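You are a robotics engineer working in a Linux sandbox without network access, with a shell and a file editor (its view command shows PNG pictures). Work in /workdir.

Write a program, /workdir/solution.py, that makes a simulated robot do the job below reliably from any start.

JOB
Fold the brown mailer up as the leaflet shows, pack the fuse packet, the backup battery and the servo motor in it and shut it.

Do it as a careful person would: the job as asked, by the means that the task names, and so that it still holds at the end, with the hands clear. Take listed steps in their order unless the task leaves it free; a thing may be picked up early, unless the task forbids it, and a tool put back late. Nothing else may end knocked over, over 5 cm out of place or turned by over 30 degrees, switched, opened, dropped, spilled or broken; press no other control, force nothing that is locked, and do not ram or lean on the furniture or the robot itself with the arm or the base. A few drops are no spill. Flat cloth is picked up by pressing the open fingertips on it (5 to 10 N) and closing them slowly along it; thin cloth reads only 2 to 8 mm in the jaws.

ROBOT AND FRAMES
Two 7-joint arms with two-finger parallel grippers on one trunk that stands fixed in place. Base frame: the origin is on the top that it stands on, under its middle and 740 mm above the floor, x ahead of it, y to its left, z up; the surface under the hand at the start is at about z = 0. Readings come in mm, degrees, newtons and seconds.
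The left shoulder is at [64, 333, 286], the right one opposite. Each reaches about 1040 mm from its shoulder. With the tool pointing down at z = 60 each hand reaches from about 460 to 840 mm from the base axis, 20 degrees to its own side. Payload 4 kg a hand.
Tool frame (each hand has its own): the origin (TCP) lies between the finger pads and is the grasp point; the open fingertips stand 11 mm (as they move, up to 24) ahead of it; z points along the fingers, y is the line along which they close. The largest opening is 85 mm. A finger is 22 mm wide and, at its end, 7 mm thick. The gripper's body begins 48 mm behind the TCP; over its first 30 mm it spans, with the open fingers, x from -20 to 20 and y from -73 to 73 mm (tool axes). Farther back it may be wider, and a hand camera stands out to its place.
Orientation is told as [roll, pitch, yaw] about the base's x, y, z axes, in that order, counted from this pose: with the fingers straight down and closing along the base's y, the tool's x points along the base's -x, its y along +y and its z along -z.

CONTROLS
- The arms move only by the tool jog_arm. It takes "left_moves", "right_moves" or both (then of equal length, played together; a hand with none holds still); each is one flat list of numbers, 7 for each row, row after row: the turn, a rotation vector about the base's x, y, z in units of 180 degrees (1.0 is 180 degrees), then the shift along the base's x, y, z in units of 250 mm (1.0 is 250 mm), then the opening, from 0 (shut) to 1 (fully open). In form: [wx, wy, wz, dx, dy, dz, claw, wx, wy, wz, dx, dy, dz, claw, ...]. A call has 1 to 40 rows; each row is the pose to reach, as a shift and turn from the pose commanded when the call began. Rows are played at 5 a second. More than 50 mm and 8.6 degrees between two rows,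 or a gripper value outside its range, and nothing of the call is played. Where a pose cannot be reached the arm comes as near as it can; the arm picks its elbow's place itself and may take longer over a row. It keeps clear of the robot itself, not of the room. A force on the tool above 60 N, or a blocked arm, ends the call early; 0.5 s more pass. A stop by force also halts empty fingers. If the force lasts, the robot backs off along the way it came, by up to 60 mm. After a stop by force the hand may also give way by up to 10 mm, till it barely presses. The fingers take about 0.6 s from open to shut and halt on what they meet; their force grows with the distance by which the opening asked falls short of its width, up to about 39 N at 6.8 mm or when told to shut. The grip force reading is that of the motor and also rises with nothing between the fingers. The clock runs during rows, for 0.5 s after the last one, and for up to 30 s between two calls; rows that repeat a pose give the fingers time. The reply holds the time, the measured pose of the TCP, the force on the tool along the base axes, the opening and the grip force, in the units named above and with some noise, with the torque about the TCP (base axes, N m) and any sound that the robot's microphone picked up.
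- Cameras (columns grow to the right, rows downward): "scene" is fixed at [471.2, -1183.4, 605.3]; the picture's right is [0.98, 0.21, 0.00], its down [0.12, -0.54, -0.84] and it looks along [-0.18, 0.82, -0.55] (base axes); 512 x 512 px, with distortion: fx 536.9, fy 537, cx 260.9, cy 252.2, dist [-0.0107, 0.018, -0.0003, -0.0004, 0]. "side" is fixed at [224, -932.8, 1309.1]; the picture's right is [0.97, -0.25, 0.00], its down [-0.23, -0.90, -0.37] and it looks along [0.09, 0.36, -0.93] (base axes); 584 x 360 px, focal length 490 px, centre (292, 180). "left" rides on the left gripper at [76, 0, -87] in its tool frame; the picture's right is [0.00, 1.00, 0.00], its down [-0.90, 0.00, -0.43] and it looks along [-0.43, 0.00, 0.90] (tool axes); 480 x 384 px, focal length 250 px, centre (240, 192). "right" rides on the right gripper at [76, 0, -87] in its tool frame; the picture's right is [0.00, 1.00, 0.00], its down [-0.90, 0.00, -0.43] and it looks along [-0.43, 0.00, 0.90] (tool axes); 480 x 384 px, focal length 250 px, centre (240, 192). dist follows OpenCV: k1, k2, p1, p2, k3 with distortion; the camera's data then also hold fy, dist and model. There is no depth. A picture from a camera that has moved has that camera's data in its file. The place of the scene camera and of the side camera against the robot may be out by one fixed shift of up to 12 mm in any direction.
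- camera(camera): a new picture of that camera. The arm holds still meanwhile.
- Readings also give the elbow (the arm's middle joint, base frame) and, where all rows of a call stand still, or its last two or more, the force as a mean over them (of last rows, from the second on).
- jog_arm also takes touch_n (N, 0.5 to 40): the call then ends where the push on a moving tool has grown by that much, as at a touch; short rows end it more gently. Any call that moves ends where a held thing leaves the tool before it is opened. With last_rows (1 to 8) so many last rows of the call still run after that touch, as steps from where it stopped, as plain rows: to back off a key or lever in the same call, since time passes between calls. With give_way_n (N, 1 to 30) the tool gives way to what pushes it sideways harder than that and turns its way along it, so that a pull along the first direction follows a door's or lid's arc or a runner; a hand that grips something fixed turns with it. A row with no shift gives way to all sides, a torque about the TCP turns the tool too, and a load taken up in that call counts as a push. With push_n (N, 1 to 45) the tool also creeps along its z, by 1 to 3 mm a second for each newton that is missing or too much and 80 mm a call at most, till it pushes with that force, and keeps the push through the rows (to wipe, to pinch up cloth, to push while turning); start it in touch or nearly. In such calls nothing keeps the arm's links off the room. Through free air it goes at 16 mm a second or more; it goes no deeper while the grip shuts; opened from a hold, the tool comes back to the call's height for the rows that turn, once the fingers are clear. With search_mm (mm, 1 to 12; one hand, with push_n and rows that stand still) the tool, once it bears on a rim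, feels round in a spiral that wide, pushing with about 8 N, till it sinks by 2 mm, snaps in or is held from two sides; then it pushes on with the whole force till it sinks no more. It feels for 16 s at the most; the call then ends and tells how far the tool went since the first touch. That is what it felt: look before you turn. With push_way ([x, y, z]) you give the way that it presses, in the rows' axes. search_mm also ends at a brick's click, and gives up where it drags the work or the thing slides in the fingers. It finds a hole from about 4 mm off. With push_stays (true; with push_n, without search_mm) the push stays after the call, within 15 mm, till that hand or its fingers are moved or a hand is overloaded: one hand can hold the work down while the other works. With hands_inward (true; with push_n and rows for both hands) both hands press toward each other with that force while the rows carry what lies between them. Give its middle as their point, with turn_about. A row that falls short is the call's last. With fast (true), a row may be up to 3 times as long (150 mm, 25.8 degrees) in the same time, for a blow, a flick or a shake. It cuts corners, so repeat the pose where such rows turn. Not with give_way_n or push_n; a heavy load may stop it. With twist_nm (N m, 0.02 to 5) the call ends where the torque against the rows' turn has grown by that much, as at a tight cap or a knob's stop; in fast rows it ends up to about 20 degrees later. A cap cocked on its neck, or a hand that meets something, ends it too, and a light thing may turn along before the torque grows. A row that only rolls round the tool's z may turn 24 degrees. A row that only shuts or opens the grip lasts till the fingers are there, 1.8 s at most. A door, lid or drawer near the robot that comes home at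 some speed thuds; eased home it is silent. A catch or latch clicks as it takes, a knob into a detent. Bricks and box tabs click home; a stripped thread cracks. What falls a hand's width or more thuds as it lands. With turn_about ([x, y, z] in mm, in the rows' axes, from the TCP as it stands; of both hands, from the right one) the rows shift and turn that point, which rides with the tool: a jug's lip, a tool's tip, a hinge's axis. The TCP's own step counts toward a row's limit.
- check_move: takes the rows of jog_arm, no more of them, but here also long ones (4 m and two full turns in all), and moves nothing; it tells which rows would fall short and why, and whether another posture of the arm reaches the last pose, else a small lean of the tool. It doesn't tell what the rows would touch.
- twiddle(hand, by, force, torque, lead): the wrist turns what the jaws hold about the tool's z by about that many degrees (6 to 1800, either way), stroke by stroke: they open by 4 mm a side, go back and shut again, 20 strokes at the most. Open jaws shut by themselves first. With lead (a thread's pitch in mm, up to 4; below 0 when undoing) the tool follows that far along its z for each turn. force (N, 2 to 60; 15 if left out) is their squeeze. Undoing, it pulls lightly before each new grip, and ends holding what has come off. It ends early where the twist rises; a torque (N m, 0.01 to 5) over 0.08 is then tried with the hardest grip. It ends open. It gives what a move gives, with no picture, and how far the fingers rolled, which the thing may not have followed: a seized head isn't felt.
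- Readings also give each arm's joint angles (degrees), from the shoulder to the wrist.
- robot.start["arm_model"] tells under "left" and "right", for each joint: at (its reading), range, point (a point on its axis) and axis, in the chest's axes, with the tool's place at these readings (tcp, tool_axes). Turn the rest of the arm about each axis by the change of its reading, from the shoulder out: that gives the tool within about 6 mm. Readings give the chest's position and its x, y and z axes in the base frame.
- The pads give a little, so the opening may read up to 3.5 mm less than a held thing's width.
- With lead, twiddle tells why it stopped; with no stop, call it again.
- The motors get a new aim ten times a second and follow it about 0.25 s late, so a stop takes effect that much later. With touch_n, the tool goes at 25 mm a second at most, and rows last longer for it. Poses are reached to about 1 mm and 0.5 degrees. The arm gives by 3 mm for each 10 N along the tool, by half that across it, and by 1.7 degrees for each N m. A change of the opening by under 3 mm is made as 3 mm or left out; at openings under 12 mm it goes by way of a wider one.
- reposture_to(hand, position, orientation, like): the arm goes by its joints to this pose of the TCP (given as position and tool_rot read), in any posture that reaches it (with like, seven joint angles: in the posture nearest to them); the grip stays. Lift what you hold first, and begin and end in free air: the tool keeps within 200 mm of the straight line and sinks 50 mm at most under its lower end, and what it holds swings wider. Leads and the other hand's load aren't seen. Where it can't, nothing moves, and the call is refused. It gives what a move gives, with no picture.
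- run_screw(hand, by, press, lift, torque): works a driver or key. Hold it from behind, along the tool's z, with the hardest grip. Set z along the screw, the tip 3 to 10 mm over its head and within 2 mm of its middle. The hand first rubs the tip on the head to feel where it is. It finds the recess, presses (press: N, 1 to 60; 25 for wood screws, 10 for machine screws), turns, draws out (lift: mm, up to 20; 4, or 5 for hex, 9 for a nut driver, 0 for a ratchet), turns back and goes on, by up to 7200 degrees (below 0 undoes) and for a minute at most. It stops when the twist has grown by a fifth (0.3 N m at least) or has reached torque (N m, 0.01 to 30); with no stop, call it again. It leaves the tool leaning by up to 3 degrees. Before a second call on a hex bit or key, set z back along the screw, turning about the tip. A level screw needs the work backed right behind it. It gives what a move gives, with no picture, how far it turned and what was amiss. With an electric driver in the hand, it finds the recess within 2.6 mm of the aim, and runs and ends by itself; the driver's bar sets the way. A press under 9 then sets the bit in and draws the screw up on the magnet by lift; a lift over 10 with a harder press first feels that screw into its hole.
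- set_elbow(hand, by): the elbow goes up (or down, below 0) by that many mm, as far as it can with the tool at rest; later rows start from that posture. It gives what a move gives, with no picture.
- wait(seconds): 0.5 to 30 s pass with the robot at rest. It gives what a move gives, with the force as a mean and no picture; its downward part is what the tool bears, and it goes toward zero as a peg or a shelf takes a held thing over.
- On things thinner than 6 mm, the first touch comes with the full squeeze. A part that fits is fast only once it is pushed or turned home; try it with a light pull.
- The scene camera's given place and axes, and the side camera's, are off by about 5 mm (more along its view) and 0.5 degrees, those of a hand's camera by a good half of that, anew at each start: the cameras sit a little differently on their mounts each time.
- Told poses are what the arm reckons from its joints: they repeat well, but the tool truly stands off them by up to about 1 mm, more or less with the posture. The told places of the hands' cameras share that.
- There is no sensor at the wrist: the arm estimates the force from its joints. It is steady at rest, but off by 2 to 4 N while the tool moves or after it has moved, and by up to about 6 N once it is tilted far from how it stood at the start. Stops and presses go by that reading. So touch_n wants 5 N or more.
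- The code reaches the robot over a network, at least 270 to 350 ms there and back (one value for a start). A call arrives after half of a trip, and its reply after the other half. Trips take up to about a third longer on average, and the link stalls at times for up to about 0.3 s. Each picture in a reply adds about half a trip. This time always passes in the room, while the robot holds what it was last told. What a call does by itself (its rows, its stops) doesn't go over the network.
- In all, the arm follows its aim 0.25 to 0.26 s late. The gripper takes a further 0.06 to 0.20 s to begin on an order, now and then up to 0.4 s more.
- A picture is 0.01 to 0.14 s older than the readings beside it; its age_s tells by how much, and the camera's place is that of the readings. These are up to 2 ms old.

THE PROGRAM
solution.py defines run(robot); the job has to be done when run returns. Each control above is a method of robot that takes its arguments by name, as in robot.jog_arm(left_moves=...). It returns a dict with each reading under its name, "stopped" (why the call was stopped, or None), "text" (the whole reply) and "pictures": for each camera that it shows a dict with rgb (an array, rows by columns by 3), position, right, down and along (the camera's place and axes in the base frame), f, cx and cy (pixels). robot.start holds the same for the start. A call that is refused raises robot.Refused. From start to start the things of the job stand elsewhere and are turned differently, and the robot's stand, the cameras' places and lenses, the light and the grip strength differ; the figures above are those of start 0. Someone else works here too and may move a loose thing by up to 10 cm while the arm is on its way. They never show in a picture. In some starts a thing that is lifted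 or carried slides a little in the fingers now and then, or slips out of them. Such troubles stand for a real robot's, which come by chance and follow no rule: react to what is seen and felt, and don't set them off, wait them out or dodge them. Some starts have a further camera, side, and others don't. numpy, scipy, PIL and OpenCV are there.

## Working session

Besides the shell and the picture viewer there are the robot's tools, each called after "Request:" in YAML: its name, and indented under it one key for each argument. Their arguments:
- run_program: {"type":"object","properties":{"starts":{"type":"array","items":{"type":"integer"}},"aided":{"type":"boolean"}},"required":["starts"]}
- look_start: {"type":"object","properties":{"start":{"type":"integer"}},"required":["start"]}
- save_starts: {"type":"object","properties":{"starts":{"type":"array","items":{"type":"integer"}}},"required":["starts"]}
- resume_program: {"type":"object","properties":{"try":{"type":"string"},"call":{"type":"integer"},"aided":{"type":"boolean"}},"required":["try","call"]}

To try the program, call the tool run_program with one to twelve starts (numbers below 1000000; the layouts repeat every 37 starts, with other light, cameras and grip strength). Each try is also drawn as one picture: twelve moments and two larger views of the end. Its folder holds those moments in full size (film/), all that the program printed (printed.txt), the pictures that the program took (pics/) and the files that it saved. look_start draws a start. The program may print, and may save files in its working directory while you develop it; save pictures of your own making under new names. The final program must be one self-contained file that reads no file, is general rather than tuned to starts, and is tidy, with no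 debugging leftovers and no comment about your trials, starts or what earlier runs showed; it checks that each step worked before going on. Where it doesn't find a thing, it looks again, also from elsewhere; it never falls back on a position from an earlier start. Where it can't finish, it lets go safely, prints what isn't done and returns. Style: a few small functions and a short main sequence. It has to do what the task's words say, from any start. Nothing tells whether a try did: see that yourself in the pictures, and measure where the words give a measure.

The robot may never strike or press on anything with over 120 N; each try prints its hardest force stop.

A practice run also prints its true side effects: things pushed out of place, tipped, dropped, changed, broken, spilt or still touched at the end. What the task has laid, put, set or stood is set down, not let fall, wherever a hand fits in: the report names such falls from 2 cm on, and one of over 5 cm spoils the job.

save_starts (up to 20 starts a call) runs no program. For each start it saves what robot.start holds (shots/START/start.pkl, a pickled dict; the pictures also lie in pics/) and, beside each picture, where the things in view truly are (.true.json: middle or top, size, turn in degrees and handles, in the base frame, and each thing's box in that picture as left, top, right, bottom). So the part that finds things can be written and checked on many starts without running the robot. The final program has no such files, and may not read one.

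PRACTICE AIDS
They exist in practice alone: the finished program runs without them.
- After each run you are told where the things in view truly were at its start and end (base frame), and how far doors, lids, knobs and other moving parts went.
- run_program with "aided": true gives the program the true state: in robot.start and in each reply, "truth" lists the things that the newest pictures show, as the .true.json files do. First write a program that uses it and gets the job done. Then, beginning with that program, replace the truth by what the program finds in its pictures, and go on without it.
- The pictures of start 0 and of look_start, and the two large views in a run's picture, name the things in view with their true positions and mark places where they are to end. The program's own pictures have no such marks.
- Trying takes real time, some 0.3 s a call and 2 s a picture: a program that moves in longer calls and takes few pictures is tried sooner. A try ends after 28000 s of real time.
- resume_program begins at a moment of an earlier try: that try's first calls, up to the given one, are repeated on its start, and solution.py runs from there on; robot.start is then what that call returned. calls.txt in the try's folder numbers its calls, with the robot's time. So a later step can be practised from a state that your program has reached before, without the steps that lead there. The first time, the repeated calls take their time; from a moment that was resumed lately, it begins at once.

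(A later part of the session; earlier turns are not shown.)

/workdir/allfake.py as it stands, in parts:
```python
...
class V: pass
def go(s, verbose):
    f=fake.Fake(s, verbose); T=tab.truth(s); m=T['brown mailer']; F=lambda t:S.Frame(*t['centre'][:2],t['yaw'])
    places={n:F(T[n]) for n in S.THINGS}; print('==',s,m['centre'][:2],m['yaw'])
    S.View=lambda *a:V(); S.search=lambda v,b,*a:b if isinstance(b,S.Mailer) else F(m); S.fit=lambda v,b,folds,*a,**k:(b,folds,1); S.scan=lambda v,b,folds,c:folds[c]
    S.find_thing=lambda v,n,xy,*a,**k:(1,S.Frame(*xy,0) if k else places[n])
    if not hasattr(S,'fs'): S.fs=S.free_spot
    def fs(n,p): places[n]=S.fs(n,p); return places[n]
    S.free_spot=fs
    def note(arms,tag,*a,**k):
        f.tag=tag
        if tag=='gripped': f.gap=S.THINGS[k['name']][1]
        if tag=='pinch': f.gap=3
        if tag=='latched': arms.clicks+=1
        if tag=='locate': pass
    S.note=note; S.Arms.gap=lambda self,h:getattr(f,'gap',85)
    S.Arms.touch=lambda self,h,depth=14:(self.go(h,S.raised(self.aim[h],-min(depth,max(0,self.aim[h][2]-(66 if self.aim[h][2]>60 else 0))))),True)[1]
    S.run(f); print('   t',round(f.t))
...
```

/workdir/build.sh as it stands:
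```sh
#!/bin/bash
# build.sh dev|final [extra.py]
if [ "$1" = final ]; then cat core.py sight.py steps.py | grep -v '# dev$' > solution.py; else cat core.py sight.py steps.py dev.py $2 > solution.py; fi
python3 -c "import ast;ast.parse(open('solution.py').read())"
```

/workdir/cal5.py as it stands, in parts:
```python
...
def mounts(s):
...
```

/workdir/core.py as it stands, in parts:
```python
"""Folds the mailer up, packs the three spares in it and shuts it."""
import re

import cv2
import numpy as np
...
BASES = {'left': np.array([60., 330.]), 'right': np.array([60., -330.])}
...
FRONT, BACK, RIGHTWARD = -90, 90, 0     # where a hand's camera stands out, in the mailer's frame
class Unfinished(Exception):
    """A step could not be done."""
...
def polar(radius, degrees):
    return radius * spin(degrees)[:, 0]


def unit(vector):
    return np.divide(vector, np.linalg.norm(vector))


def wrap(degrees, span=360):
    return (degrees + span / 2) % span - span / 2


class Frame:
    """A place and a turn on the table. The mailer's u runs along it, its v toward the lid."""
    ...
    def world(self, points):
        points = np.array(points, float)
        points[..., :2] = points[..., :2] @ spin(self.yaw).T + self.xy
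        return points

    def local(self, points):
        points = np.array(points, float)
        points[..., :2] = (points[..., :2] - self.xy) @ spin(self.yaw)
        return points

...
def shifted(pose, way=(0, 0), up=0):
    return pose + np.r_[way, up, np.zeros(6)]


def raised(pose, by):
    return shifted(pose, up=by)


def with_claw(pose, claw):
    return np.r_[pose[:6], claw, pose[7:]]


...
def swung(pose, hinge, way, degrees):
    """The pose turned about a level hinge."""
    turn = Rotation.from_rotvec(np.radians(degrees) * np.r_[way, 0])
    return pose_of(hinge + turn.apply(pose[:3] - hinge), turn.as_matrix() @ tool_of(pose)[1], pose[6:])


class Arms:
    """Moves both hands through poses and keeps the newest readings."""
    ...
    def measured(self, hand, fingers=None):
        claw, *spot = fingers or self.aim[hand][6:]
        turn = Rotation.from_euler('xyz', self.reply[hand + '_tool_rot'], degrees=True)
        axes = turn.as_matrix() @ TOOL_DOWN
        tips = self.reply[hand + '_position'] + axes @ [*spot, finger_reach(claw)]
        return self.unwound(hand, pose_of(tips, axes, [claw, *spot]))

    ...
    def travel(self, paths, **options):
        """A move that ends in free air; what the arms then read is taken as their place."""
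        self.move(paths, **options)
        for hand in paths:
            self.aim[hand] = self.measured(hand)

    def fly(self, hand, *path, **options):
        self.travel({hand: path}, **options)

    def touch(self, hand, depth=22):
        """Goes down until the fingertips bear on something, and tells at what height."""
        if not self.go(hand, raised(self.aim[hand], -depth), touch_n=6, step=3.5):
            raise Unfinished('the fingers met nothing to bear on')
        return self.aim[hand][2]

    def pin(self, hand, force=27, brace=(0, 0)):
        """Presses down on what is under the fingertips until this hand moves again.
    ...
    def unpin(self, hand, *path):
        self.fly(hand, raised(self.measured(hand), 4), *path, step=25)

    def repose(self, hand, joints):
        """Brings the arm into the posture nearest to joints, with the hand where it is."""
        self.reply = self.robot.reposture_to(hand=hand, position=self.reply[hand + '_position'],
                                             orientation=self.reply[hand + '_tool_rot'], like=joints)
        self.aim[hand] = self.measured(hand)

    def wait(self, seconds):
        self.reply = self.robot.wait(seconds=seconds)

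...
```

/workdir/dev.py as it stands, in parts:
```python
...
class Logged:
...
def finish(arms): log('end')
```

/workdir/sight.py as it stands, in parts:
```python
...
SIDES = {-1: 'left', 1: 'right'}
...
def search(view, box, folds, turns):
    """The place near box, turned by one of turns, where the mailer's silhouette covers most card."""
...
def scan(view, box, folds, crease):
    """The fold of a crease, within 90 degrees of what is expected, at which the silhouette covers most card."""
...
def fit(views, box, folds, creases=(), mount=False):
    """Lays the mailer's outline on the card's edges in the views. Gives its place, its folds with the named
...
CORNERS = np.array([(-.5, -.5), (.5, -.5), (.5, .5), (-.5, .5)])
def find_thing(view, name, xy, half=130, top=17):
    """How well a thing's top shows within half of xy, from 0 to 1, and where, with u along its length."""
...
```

```bash
cd /workdir && cat > steps.py <<'E'


# ---------------------------------------------------------------- finding the work

BENCH = Frame(0, 0, -45)                # u runs along the bench's front edge, v toward the leaflet
LEFT_REST = BENCH.pose((170, 90, 280), (-10, 0), RIGHTWARD)
RIGHT_REST = BENCH.pose((620, -90, 300), camera=RIGHTWARD)
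LOOKOUTS = [BENCH.pose((620, -90, 330), (0, -15), BACK), BENCH.pose((600, -70, 170), camera=RIGHTWARD),
            BENCH.pose((560, -30, 330), (0, 15), FRONT)]
READY_JOINTS = {'left': [76, 8, 0, 100, 6, 64, -33], 'right': [-43, 5, 0, 95, -15, 80, 90]}
# Where the mailer is put so that both hands can reach what is to be folded next.
FOR_BACK, FOR_SIDES, FOR_LID = Frame(265, -449, -70), Frame(385, -335, -55), Frame(412, -298, -50)
STRIP = 800                             # the bench's u of the strip that the folding leaves free


class Mailer(Frame):
    """Where the mailer lies, and how far its creases are folded."""

    def __init__(self, place):
        super().__init__(*place.xy, place.yaw)
        self.folds = {}

    def put(self, place):
        self.xy, self.yaw = place.xy, place.yaw

    def nudge(self, u, v):
        self.xy = self.world([u, v])

    def off(self, place):
        """About how far its ends are from where they would be at place."""
        return np.linalg.norm(place.xy - self.xy) + 2 * abs(wrap(place.yaw - self.yaw))


def get_ready(arms):
    arms.travel({'left': [LEFT_REST], 'right': [LOOKOUTS[0]]})
    for hand, joints in READY_JOINTS.items():
        arms.repose(hand, joints)


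def survey(arms):
    """Finds the flat mailer, and measures by it how the right camera sits on its mount."""
    for attempt in range(3):
        arms.mounts['right'][:] = 0
        views = [arms.view('right', raised(pose, 25 * attempt)) for pose in LOOKOUTS]
        guess = search(views[-1], Frame(*BENCH.world([480, -70]), 0), {}, range(0, 360, 5))
        place, _, share = fit(views, guess, {}, mount=True)
        note(arms, 'survey', place, share=share, mount=arms.mounts['right'])  # dev
        if share > .7:
            return Mailer(place), views
    raise Unfinished('the flat mailer was not found')


def measure(view, box, creases, turns):
    place, folds = search(view, box, box.folds, turns), dict(box.folds)
    for crease in creases:
        folds[crease] = scan(view, place, folds, crease)
    return fit([view], place, folds, creases)


def inspect(arms, box, viewpoint, creases=(), hand='right', held=False):
    """Measures the named creases and, unless a hand holds it, the mailer's place, seen from viewpoint(box)."""
    for attempt in range(4):
        view = arms.view(hand, raised(viewpoint(box), 50 * (attempt % 2)))
        place, folds, share = measure(view, box, creases, range(-6, 7, 3))
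        if share < .5 and not held:
            place, folds, share = measure(view, box, creases, range(-45, 46, 3))
        note(arms, 'inspect', place, view=view, guess=box, creases=creases, share=share, **{c: folds[c] for c in creases})  # dev
        if share < .5:
            continue
        moved, box.folds = box.off(place), folds
        if not held:
            box.put(place)
        if held or moved < 30:
            return view
    raise Unfinished('the mailer does not look as it should')


def room_lean(box, u, v):
    """A lean along the mailer that keeps the right wrist off its own base."""
    base = box.local(BASES['right'])
    return np.interp(np.hypot(u - base[0], v - base[1]), [200, 290], [20, 0]) * np.sign(u - base[0])


def over_base(box):
    return box.pose((80, -10, 160), (room_lean(box, 80, -10), 0), RIGHTWARD)


def beside_lid(box):
    return box.pose((140, -30, 160), camera=RIGHTWARD)


def into_box(box):
    return box.pose((0, -15, 130), (0, -12))


# ---------------------------------------------------------------- holding and moving the mailer

def pinch(arms, hand, grip):
    """Shuts the jaws on a standing wall."""
    arms.go(hand, grip)
    note(arms, 'pinch', gap=arms.gap(hand))  # dev
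    if not 1.5 < arms.gap(hand) < 5:
        raise Unfinished('the jaws missed the wall')


def slide(arms, box, goal):
    """Moves the mailer over the bench by its front wall."""
    def grip(frame, z, claw):
        return frame.pose((65, -57.5, z), (room_lean(frame, 65, -57.5), 0), RIGHTWARD, claw)

    turn = wrap(goal.yaw - box.yaw)
    way = [Frame(*box.xy + (goal.xy - box.xy) * min(1, share * max(1, abs(turn) / 60)), box.yaw + turn * share)
           for share in np.linspace(0, 1, int(abs(turn) // 6) + 2)[1:]]
    arms.fly('right', grip(box, 95, .6), grip(box, 38, .6))
    pinch(arms, 'right', grip(box, 38, 0))
    arms.go('right', *[grip(frame, 38, 0) for frame in way], step=25)
    arms.go('right', grip(goal, 38, .4))
    arms.fly('right', grip(goal, 100, .4))
    box.put(goal)


def bring(arms, box, goal, viewpoint, creases):
    """Makes sure that the mailer lies at goal, and measures how it lies there."""
    for _ in range(3):
        inspect(arms, box, viewpoint, creases)
        if box.off(goal) < 18:
            return
        slide(arms, box, goal)
    raise Unfinished('the mailer could not be moved')


@contextmanager
def front_held(arms, box, side, u):
    """The hand of that side holds the mailer by its front wall meanwhile."""
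    hand = SIDES[side]

    def grip(z, claw):
        return box.pose((side * u - (z - 38) * .4 * (side < 0), -57.5, z), (-22 * (side < 0), 0), RIGHTWARD, claw)

    arms.fly(hand, grip(130, .5), grip(38, .5))
    pinch(arms, hand, grip(38, 0))
    box.folds['front'] = 90
    yield
    arms.fly(hand, grip(38, .5), grip(38, .5), grip(130, .5), box.pose((side * 190, -40, 140), (side * 20, 0), RIGHTWARD))


# ---------------------------------------------------------------- the three things

# Each thing's length and width, the opening that takes it, and its u in the box.
THINGS = {'fuse packet': (62, 36, 50, -52), 'backup battery': (52, 33, 47, 52), 'servo motor': (54, 35, 52, 0)}


def locate(arms, name, views=()):
    """Where a thing lies: by the views, else by new ones from the lookouts."""
    for pose in (None, *LOOKOUTS[::-1], raised(LOOKOUTS[1], 160)):
        if pose is not None:
            views = [arms.view('right', at_least(arms.aim['right'], 300), at_least(pose, 300), pose)]
        score, place = max((find_thing(view, name, BENCH.world([640, -30]), 300) for view in views),
                           key=lambda found: found[0], default=(0, None))
        note(arms, 'locate', place, name=name, score=score)  # dev
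        if score > .5:
            return place
    raise Unfinished(f'the {name} was not found')


def thing_grip(place, z, gap):
    """The jaws across a thing's width, with the camera turned away from the leaflet."""
    heading = BENCH.yaw - 50 + wrap(place.yaw - BENCH.yaw + 50, 180)
    return Frame(*place.xy, heading + 90).pose((0, 0, z), (0, -12), FRONT, gap / 85)


def sight(arms, name, place):
    """Brings the right hand over a thing, and follows it if it has been moved."""
    for _ in range(5):
        view = arms.view('right', thing_grip(place, 120, 0))
        score, seen = find_thing(view, name, place.xy)
        note(arms, 'sight', seen, view=view, name=name, score=score)  # dev
        if score > .45 and np.linalg.norm(seen.xy - place.xy) < 30:
            return seen
        place = seen if score > .45 else locate(arms, name)
    raise Unfinished(f'the {name} was not found')


def holds(arms, name):
    return abs(arms.gap('right') - THINGS[name][1]) < 7.5


def pick_up(arms, name, place):
    """Takes a thing in the right hand's jaws, and tells where it lay."""
    _, width, opening, _ = THINGS[name]
    for _ in range(4):
        place = sight(arms, name, place)
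        arms.fly('right', thing_grip(place, 80, opening), thing_grip(place, 32, opening))
        if not arms.go('right', thing_grip(place, 6.5, opening), step=5, touch_n=8):
            arms.go('right', thing_grip(place, 6.5, width - 10), rest=2)
            note(arms, 'gripped', name=name, gap=arms.gap('right'))  # dev
            if holds(arms, name):
                return place
            arms.go('right', thing_grip(place, 6.5, opening), rest=1)
        arms.fly('right', thing_grip(place, 60, opening))
    raise Unfinished(f'the {name} could not be picked up')


def set_down(arms, name, way, descent):
    """Carries the held thing along way and lowers it along descent until it bears. If it meets something
    too soon it is taken back to where it lay. Tells whether it was set down where it should."""
    def carry(poses, **options):
        if holds(arms, name):
            arms.go('right', *[with_claw(pose, (width - 10) / 85) for pose in poses], loaded=True, **options)

    width, origin = THINGS[name][1], arms.aim['right']
    carry(way)
    carry(descent, step=5, touch_n=6)
    note(arms, 'set', name=name, gap=arms.gap('right'), z=arms.aim['right'][2])  # dev
    arrived = holds(arms, name) and arms.aim['right'][2] < 30
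    if not arrived:
        carry([at_least(arms.aim['right'], way[-1][2]), *way[::-1], raised(origin, 20)])
        carry([raised(origin, -6)], step=5, touch_n=6)
    free = with_claw(raised(arms.aim['right'], .5), (arms.gap('right') + 8) / 85)
    arms.go('right', free, rest=2)
    arms.fly('right', *[with_claw(pose, free[6]) for pose in descent[-2::-1] if arrived], at_least(free, 100), step=25)
    return arrived


def in_the_way(name, place):
    corners = BENCH.local(place.world(CORNERS * THINGS[name][:2]))
    return corners[:, 0].min() < STRIP - 32


def free_spot(name, places):
    """The place on the free strip that is nearest to a thing and clear of the others."""
    spots = [BENCH.world([STRIP, v]) for v in range(-205, 151, 5)]
    others = [place.xy for other, place in places.items() if other != name]
    spots = [xy for xy in spots if np.linalg.norm(others - xy, axis=1).min() >= 85]
    return Frame(*min(spots, key=lambda xy: np.linalg.norm(xy - places[name].xy)), BENCH.yaw - 90)


def make_room(arms, views):
    """Sets the things that lie where the mailer needs room aside, and tells where all of them lie."""
    for _ in range(6):
        places = {name: locate(arms, name, views) for name in THINGS}
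        strays = [name for name in THINGS if in_the_way(name, places[name])]
        if not strays:
            return places
        for name in strays:
            places[name] = place = pick_up(arms, name, places[name])
            places[name] = spot = free_spot(name, places)
            if not set_down(arms, name, [thing_grip(place, 32, 0), thing_grip(spot, 32, 0)], [thing_grip(spot, 0, 0)]):
                break
        views = [arms.view('right', LOOKOUTS[2])]
    raise Unfinished('the things could not be set aside')


def pack(arms, box, name, places):
    u = THINGS[name][3]

    def inside(z, share):
        pose = box.pose((u * share, min(0, 10 - z / 4), z), (0, -12))
        return swung(pose, pose[:3], box.way(0, 1), -16 * u / 52)

    def packed():
        score, seen = find_thing(inspect(arms, box, into_box), name, box.xy, top=20)
        note(arms, 'packed', seen, name=name, score=score)  # dev
        return score > .4 and np.all(abs(box.local(seen.xy)) < [76, 44])

    if packed():
        return True
    places[name] = place = pick_up(arms, name, places[name])
    lift = 32 if box.local(place.xy)[0] > 220 else 90
    way = [thing_grip(place, lift, 0), box.pose((160, -20, 90), (0, -12)), inside(90, .6), inside(75, .7)]
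    set_down(arms, name, way, [inside(60, .8), inside(24, 1), inside(3, 1)])
    return packed()


# ---------------------------------------------------------------- front and back wall

def drag_clear(arms, box):
    """Drags the flat mailer along until its front ear can rise without meeting the right arm's base."""
    for _ in range(6):
        inspect(arms, box, over_base, ['front'] if box.folds else [])
        u, v = box.local(BASES['right'])
        beside = max(-119.5 - v, v + 10, 0)
        short = np.sqrt(max(70 ** 2 - beside ** 2, 0)) + 148 - abs(u)
        if beside > 70 or short < 6:
            return
        start, way = box.pose((60, 0, 12), (room_lean(box, 60, 0), 0), RIGHTWARD), -np.sign(u) * (short + 3)
        arms.fly('right', start)
        arms.touch('right')
        arms.go('right', arms.aim['right'], shifted(arms.aim['right'], box.way(1.5 * way, 0)),
                step=6, rest=2, push_n=12, push_way=[0, 0, -1])
        box.nudge(way, 0)
        note(arms, 'dragged', box, short=short)  # dev
        arms.fly('right', raised(arms.aim['right'], 40))
    raise Unfinished('the mailer could not be drawn clear of the arm')


def raise_front(arms, box):
    """The left hand holds the base down. The right one lifts the wall by friction on its edge,
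    gets under it and folds it well past upright, for the card springs back."""
    drag_clear(arms, box)
    left, right, inward = unit(box.local(BASES['left'])), box.local(BASES['right']), box.way(0, 1)
    u = max((-70, -35, 35, 70), key=lambda u: 3 * min(np.hypot(u - right[0], 126 + right[1]), 290) - u * left[0])
    hold = box.pose((u + 45 * left[0], 35, 16), 35 * left, np.degrees(np.arctan2(left[1], left[0])) - 90)

    def at(out, z, lean=0):
        return box.pose((u, -57.5 - out, z), (room_lean(box, u, -126), -lean), FRONT, spot=(-11, 0))

    def arc(fold):
        out, z = polar(np.interp(fold, [15, 45, 70, 90], [57, 54, 50, 48]), fold)
        z = np.interp(fold, [15, 45, 70, 90], [4, 32, 43, 48]) if fold < 90 else z + 2
        return at(out + 1.5, z, np.interp(fold, [45, 90], [0, 15]))

    arms.fly('right', at(69, 200), at(69, 60))
    arms.travel({'right': [at(69, 60), at(69, 9)], 'left': [shifted(hold, 60 * unit(hold[3:5]), 200), hold]})
    arms.pin('left', brace=-7 * inward)
    table = arms.touch('right')
    if box.folds.get('front', 0) < 20:
        push = dict(push_n=17, push_way=[*inward, 0])
        arms.go('right', at(58, table), step=3, rest=5, **push)
        edge = arms.aim['right']
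        note(arms, 'edge', box, hand='right')  # dev
        lift = [shifted(edge, inward * (62 - out), z) for out, z in (polar(62, fold) for fold in range(3, 46, 3))]
        arms.go('right', *lift, **push)
        note(arms, 'lifted', box, hand='right')  # dev
        box.nudge(0, box.local(edge[:2])[1] + 119.5)
        arms.fly('right', shifted(arms.aim['right'], -25 * inward, -15), at(68, table + 4), step=15)
    arms.go('right', *map(arc, (*range(15, 60, 5), *range(60, 141, 10), 143)))
    arms.wait(10)
    note(arms, 'over', box)  # dev
    arms.fly('right', arc(115), arc(90), at(25, 55, 15), at(25, 95, 5), step=20)
    arms.unpin('left', raised(hold, 70), FOR_BACK.pose((-280, 60, 150), (-30, 0), RIGHTWARD))
    box.folds['front'] = 84
    inspect(arms, box, over_base, ['front'])
    return box.folds['front'] > 68


def raise_back(arms, box):
    """The left hand holds the left wall down. The right one lifts the far edge of the tuck, swings
    back wall and lid up as one, and then folds the back wall's crease well past upright."""
    def pad(out, z, lean):
        return box.pose((-40, 57.5 + out, z), (0, lean), RIGHTWARD, .6, (0, -25.5))

    def tip(out, z, lean):
        return box.pose((-20, 57.5 + out, z), (0, lean), RIGHTWARD, 0, (0, 6))

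    def chord(fold):
        return pad(*polar(np.interp(fold, [0, 10, 25], [225, 224, 219]), fold) + [0, table], 8)

    def face(fold):
        lean, (out, z) = np.interp(fold, [60, 110], [25, 0]), polar(226, fold)
        return pad(*[out, z] - polar(min(26, (z - table - 3) / np.cos(np.radians(lean))), 90 - lean), lean)

    def arc(fold):
        return tip(*polar(46, fold) + [1.5, 2], np.interp(fold, [110, 160], [30, 5]))

    standing = box.folds.get('back', 0) > 30
    bring(arms, box, FOR_BACK, beside_lid if standing else over_base, ['front'])
    hold, near = box.pose((-140, 0, 20), (-35, 0), RIGHTWARD), box.pose((-250, 10, 70), (-35, 0), RIGHTWARD)
    arms.fly('left', near, raised(hold, 20), hold)
    arms.pin('left', brace=box.way(0, 3))
    if standing:
        arms.fly('right', raised(beside_lid(box), 120), tip(100, 280, 0))
    else:
        arms.fly('right', pad(200, 120, 8), pad(238, 30, 8), pad(238, 9, 8))
        table = arms.touch('right')
        arms.go('right', pad(227, table, 8), step=3, rest=5, push_n=8, push_way=[*box.way(0, -1), 0])
        note(arms, 'edge', box, hand='right')  # dev
        box.nudge(0, box.local(arms.aim['right'][:2])[1] - 287)
        arms.go('right', *map(chord, (*np.arange(1, 11, 1.5), *range(13, 26, 3))))
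        note(arms, 'c25', box, hand='right')  # dev
        arms.go('right', pad(222, 80, 12), pad(236, 50, 20), pad(234, table + 3, 25), step=20)
        arms.go('right', *map(face, (*range(2, 21, 3), *range(25, 46, 5), *range(51, 76, 6), *range(82, 111, 7))))
        note(arms, 'p110', box, hand='right')  # dev
        arms.go('right', face(100), face(90), pad(0, 260, 10))
    arms.go('right', tip(150, 240, 25), tip(195, 170, 35), tip(175, 90, 40))
    arms.go('right', tip(120, 55, 40), tip(50, 46, 40), step=25)
    arms.go('right', tip(1.5, 46, 38), step=20, turn=6)
    arms.go('right', *map(arc, (100, 110, 120, 130, 140, 150, 158)), step=12)
    arms.wait(12)
    note(arms, 'over', box)  # dev
    arms.go('right', arc(135), arc(115), arc(95), tip(20, 55, 35), tip(90, 90, 30), step=20)
    arms.unpin('left', raised(hold, 20), near)
    arms.fly('right', tip(100, 180, 20), tip(100, 280, 0), raised(beside_lid(box), 120))
    box.folds.update({'back': 85, 'lid': 9, 'left back ear': -12, 'right back ear': -12})
    inspect(arms, box, beside_lid, ['back', 'lid'])
    return box.folds['back'] > 76


# ---------------------------------------------------------------- ears and side walls

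def fold_ears(arms, box, side):
    """Folds both ears of one side in, well past square."""
    hand = SIDES[side]
    ears = [hand + ' front ear', hand + ' back ear']

    def at(u, v, z, out=35, inward=0):
        return box.pose((side * u, wall * v, z), (side * out, -wall * inward))

    def arc(fold):
        c, s = polar(1, fold)
        off, radius = 1.5 + 11 * abs(c) + 6 * abs(s), np.interp(fold, [30, 90], [43, 38])
        return at(95 + radius * c + off * s, 59 - radius * s + off * c, np.interp(fold, [110, 145], [15, 10]),
                  np.interp(fold, [45, 90], [45, 38]) if wall > 0 else 35, np.interp(fold, [80, 150], [0, 20]))

    def viewpoint(box):
        return box.pose((side * 180, 10, 150), (side * 15, 0), FRONT + side * 65)

    bring(arms, box, FOR_SIDES, beside_lid, ['back', 'lid'])
    with front_held(arms, box, -side, 70):
        for wall in (-1, 1):
            arms.fly(hand, *([at(175, 0, 30, 37), at(175, 95, 25, 37), at(140, 90, 15, 45)] if wall > 0
                             else [at(140, 90, 100), at(138, 90, 15)]))
            arms.go(hand, *map(arc, (*range(0, 91, 15), *range(100, 155, 10), 155)), step=20, rest=10)
            note(arms, 'ear', box, hand=hand)  # dev
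            arms.fly(hand, arc(135), arc(110), arc(85), at(150, 10, 30, 38), step=20)
        box.folds.update(dict.fromkeys(ears, 82))
        inspect(arms, box, viewpoint, ['back', *ears], hand, held=True)
    return min(box.folds[ear] for ear in ears) > 55


class SideWall:
    """The poses and strokes with which a hand rolls a side wall over the ears and into its slots."""

    def __init__(self, arms, box, side):
        self.arms, self.box, self.side, self.hand = arms, box, side, SIDES[side]

    def at(self, out, z, lean=0, gap=0, spot=0, camera=FRONT):
        side = self.side
        return self.box.pose((side * (98 + out), -18, z), (side * lean, 0), camera, gap / 85, (0, side * spot))

    def pad(self, out, z, lean=5, gap=51):
        return self.at(out, z, lean, gap, -gap / 2)

    def tip(self, out, z, lean):
        return self.at(out, z, lean, 0, 7)

    def flat(self, out, z):
        return self.at(out, z, camera=FRONT + self.side * 65)

    def jaws(self, inner, outer, z):
        return self.at((inner + outer) / 2, z, 0, outer - inner)

    def go(self, *path, **options):
        self.arms.go(self.hand, *path, **options)

    def curl(self):
        """Lifts the inner wall by its edge and curls it up on its own crease."""
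        arms, box, pad = self.arms, self.box, self.pad
        push = dict(push_n=9, push_way=[*box.way(-self.side, 0), 0])
        arms.fly(self.hand, pad(140, 130), pad(140, 9))
        table = arms.touch(self.hand)
        self.go(pad(128, table), step=3, rest=5, **push)
        note(arms, 'edge', self.box, hand=self.hand)  # dev
        self.go(raised(arms.aim[self.hand], 24), step=3, **push)
        self.go(*[pad(*polar(63, fold) + [66, table - np.interp(fold, [25, 90], [0, 10])])
                  for fold in range(35, 96, 10)], step=20)
        note(arms, 'curl', self.box, hand=self.hand)  # dev
        arms.fly(self.hand, pad(95, 45), pad(130, 40), pad(140, 75), self.tip(150, 70, 20), self.tip(140, 18, 30), step=25)

    def swing(self):
        """Swings the wall upright and presses its rim over the ears."""
        tip, flat, pad = self.tip, self.flat, self.pad
        arc = [tip(*polar(np.interp(fold, [20, 60], [73, 77]), fold), np.interp(fold, [50, 90], [40, 10]))
               for fold in (12, *range(20, 91, 10))]
        self.go(tip(100, 16, 40), *arc, step=13)
        note(self.arms, 'swing', self.box, hand=self.hand)  # dev
        self.go(flat(13, 78), flat(-3, 76), step=5)
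        self.go(flat(-5, 67), flat(-10, 62), step=3)
        self.go(flat(-15, 58), flat(-19, 54), step=3, rest=20)
        note(self.arms, 'press', self.box, hand=self.hand)  # dev
        self.arms.fly(self.hand, flat(-10, 75), flat(15, 100), self.at(75, 100, 20),
                      pad(110, 60, 35, 30), pad(100, 30, 35, 30), step=20)
        note(self.arms, 'rest', self.box)  # dev

    def latch(self):
        """Gathers both walls between the jaws and wipes the inner one down till its tabs click home."""
        pad, jaws, clicks = self.pad, self.jaws, self.arms.clicks
        self.go(pad(68, 44, 35, 30), pad(45, 53, 35, 30), pad(25, 55, 35, 30), pad(4, 52, 35, 30), step=10)
        self.go(pad(3, 50, 0, 42), jaws(-30, 3, 33), step=8, turn=4)
        note(self.arms, 'E', self.box, hand=self.hand)  # dev
        self.go(jaws(-27, 2.5, 20), jaws(-20, 2, 16), step=4)
        self.go(jaws(-17, 1.5, 10), jaws(-14, 1, 4), jaws(-10.5, .5, -1), self.at(-3.3, -2), step=3.2, rest=3)
        self.go(self.at(-3.3, 10), step=1.5)
        note(self.arms, 'latched', self.box, hand=self.hand, clicks=self.arms.clicks - clicks)  # dev
        self.go(self.at(-3.3, 10, gap=26), rest=1)
        self.arms.fly(self.hand, self.at(-3.3, 110, gap=26), self.at(90, 140, 20), step=25)
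        return self.arms.clicks > clicks


def roll_wall(arms, box, side):
    wall, hand = SideWall(arms, box, side), SIDES[side]
    bring(arms, box, FOR_SIDES if side > 0 else FOR_LID, beside_lid, ['back', 'lid'] if side > 0 else ['lid'])
    with front_held(arms, box, -side, 65):
        wall.curl()
        wall.swing()
        if not wall.latch():
            raise SystemExit  # dev
    box.folds.update({hand + ' wall': 90, hand + ' rim': 80, hand + ' inner wall': 100,
                      hand + ' front ear': 90, hand + ' back ear': 90, 'back': 89})
    return True


# ---------------------------------------------------------------- the lid

LID_HINGE, LID_LENGTH = np.array([0, 59.7, 64.5]), 111.6


def lid_tilt(box):
    return box.folds['back'] + box.folds['lid'] - 90


def on_lid(box, pose):
    """A pose that is meant for an upright lid, for the lid as it leans."""
    return swung(pose, box.world(LID_HINGE), box.way(1, 0), lid_tilt(box))


def fold_wing(arms, box, side):
    """One finger backs the lid while the other folds the wing nearly flat on it."""
    hand = SIDES[side]
    wing = hand + ' wing'

    def jaws(u, front, back):
        middle = LID_HINGE + [side * u, -(front + back) / 2, 48]
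        return on_lid(box, box.pose(middle, (side * 45, 0), RIGHTWARD, (front - back) / 85))

    bring(arms, box, FOR_LID, beside_lid, ['lid'])
    with front_held(arms, box, -side, 45):
        arms.fly(hand, jaws(170, 40, -5), jaws(170, -28, -73), jaws(133, -28, -73))
        arms.go(hand, jaws(132, -5, -50), jaws(129, 15, -30), jaws(116, 32, -18), jaws(94, 38, -12), step=15)
        arms.go(hand, jaws(76, 33, -7), jaws(63, 19, -3), step=10)
        arms.go(hand, jaws(58, 8, -1.5), step=5, rest=15)
        note(arms, 'wing', box, hand=hand)  # dev
        arms.fly(hand, jaws(63, 20, -8), jaws(78, 36, -10), jaws(125, 36, -10), jaws(170, 40, -5), step=25)
        arms.fly(hand, *straighten(box, side))
        box.folds[wing] = 96
        inspect(arms, box, lambda box: box.pose((side * 85, -20, 200), (side * 15, 0)), [wing], hand, held=True)
        arms.fly(hand, box.pose((side * 180, -30, 170), (side * 15, 0), RIGHTWARD))
    return box.folds[wing] > 70


def straighten(box, side):
    """A way up that bends the wrist back in the plane of its arm."""
    return [box.pose((side * 170, 20, 170), (side * 42, -side * 14), RIGHTWARD),
            box.pose((side * 170, 0, 200), (side * 14, -side * 4), RIGHTWARD)]


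def fold_tuck(arms, box):
    """The left hand pinches the tuck from the side and rolls it forward."""
    crease = LID_HINGE + [0, 0, LID_LENGTH]

    def grip(fold, claw=0., u=60):
        pose = box.pose(crease + [-u, 0, 36], (-90, 0), RIGHTWARD, claw)
        return on_lid(box, swung(pose, box.world(crease), box.way(1, 0), fold))

    bring(arms, box, FOR_LID, beside_lid, ['lid'])
    with front_held(arms, box, 1, 45):
        arms.fly('left', box.pose((-130, 30, 215), (-43, 12), RIGHTWARD, .7), grip(0, .7, 105), grip(0, .7))
        pinch(arms, 'left', grip(0))
        arms.go('left', *map(grip, range(8, 129, 8)), rest=5)
        note(arms, 'tuck', box, hand='left')  # dev
        arms.go('left', *map(grip, range(120, 70, -8)))
        arms.fly('left', grip(72, .3), grip(72, .3, 105), grip(60, .3, 150), *straighten(box, -1))
    box.folds['tuck'] = 68
    inspect(arms, box, lambda box: raised(beside_lid(box), 60), ['lid', 'tuck'])
    return box.folds['tuck'] > 50


def shut_lid(arms, box):
    """The left hand holds the box down by its rim. The right one takes lid and tuck between its open
    fingers, so that the tuck enters behind the front wall, and then presses the lid home."""
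    def point(along, under, tilt):
        c, s = polar(1, tilt)
        return LID_HINGE + [25, -along * s - under * c, along * c - under * s]

    def hook(tilt, behind=0):
        back = point(np.interp(tilt, [20, 55], [90, 62]), -1.5 - behind, tilt)
        _, v, z = back - point(99.9, 33, tilt)
        gap = np.hypot(v, z)
        return box.pose(back, (0, -np.degrees(np.arctan2(z, v))), RIGHTWARD, gap / 85, (0, -gap / 2))

    def press(along, tilt, lean=0, gap=50):
        return box.pose(point(along, -1.5, tilt), (0, -lean), RIGHTWARD, gap / 85, (0, -gap / 2))

    bring(arms, box, FOR_LID, beside_lid, ['lid'])
    aside, tilt = box.pose((-170, 0, 130), (-22, 0), -155), round(lid_tilt(box))
    arms.fly('left', aside, box.pose((-104, 15, 74), (-22, 0), -155))
    arms.pin('left', 20)
    arms.fly('right', raised(beside_lid(box), 80), raised(hook(tilt, 15), 75), step=30)
    arms.go('right', hook(tilt, 15), hook(tilt + 4), step=15)
    note(arms, 'hooked', box, hand='right')  # dev
    arms.go('right', *map(hook, (*range(tilt + 9, 56, 5), 58, 61, 64, 67)))
    note(arms, 't67', box, hand='right')  # dev
    arms.go('right', press(70, 69, 8, 70), press(82, 74, 0, 60), press(90, 79), step=6)
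    arms.go('right', press(95, 85), press(95, 91), press(95, 95), step=3.5, rest=10)
    note(arms, 'pressed', box, hand='right')  # dev
    arms.fly('right', press(95, 85), press(95, 50), step=8)
    arms.unpin('left', aside, LEFT_REST)
    box.folds.update({'back': 90, 'lid': 90, 'tuck': 90})
    inspect(arms, box, lambda box: box.pose((150, -30, 110), (25, 0), RIGHTWARD), ['lid'])
    return box.folds['lid'] > 86


# ---------------------------------------------------------------- the job

def clear_hands(arms):
    """Lets go and takes both hands up and away."""
    for hand, rest in (('left', LEFT_REST), ('right', RIGHT_REST)):
        pose = arms.measured(hand)
        pose = with_claw(raised(pose, 3), min(1, (arms.gap(hand) + 15) / 85))
        arms.go(hand, pose, rest=2)
        arms.fly(hand, at_least(pose, 280), step=25)
        arms.fly(hand, rest)


def insist(what, step, arms, *arguments):
    """Does a step until its own check passes."""
    reason = 'it would not stay'
    for _ in range(3):
        try:
            if step(arms, *arguments):
                return
        except (Unfinished, arms.robot.Refused) as trouble:
            reason = trouble
            note(arms, 'TROUBLE', what=what, why=str(trouble))  # dev
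            clear_hands(arms)
        note(arms, 'AGAIN', what=what)  # dev
    raise Unfinished(f'{what}, and what follows ({reason})')


def do_job(arms):
    get_ready(arms)
    box, views = survey(arms)
    places = make_room(arms, views)
    insist('raising the front wall', raise_front, arms, box)
    insist('raising the back wall', raise_back, arms, box)
    for side in (-1, 1):
        insist(f'folding the {SIDES[side]} ears', fold_ears, arms, box, side)
    for side in (1, -1):
        insist(f'locking the {SIDES[side]} wall', roll_wall, arms, box, side)
    for name in THINGS:
        insist(f'packing the {name}', pack, arms, box, name, places)
    insist('folding the right wing', fold_wing, arms, box, 1)
    insist('folding the tuck', fold_tuck, arms, box)
    insist('folding the left wing', fold_wing, arms, box, -1)
    insist('shutting the lid', shut_lid, arms, box)


def run(robot):
    robot = Logged(robot)  # dev
    arms = Arms(robot)
    try:
        do_job(arms)
    except (Unfinished, robot.Refused) as trouble:
        print('Not done:', trouble)
    clear_hands(arms)
    finish(arms)  # dev
E
python3 - <<'E'
c=open('core.py').read()
c=c.replace("import re\n","import re\nfrom contextlib import contextmanager\n",1)
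c=c.replace('''def with_claw(''','''def at_least(pose, z):
    return raised(pose, max(0, z - pose[2]))


def with_claw(''')
open('core.py','w').write(c)
a=open('allfake.py').read()
a=a.replace("""S.Arms.touch=lambda self,h,depth=14:(self.go(h,S.raised(self.aim[h],-min(depth,max(0,self.aim[h][2]-(66 if self.aim[h][2]>60 else 0))))),True)[1]""",
"""S.Arms.touch=lambda self,h,depth=22:(self.go(h,S.raised(self.aim[h],-min(depth,max(0,self.aim[h][2]-(66 if self.aim[h][2]>60 else 0))))),self.aim[h][2])[1]""")
a=a.replace("S.find_thing=lambda v,n,xy,*a,**k:(1,S.Frame(*xy,0) if k else places[n])","seen=[]; S.find_thing=lambda v,n,xy,*a,**k:(seen.append(n) or seen.count(n)-1,S.Frame(*xy,0)) if k else (1,places[n])")
a=a.replace("if tag=='locate': pass","if tag in('TROUBLE','AGAIN'): print(tag,k)")
open('allfake.py','w').write(a)
E
./build.sh dev && python3 allfake.py 23 35 | cut -c1-190
```

```text
== 23 [223.0, -398.0] -44.0
   t 645
== 35 [311.0, -368.0] 79.0
   t 619
```

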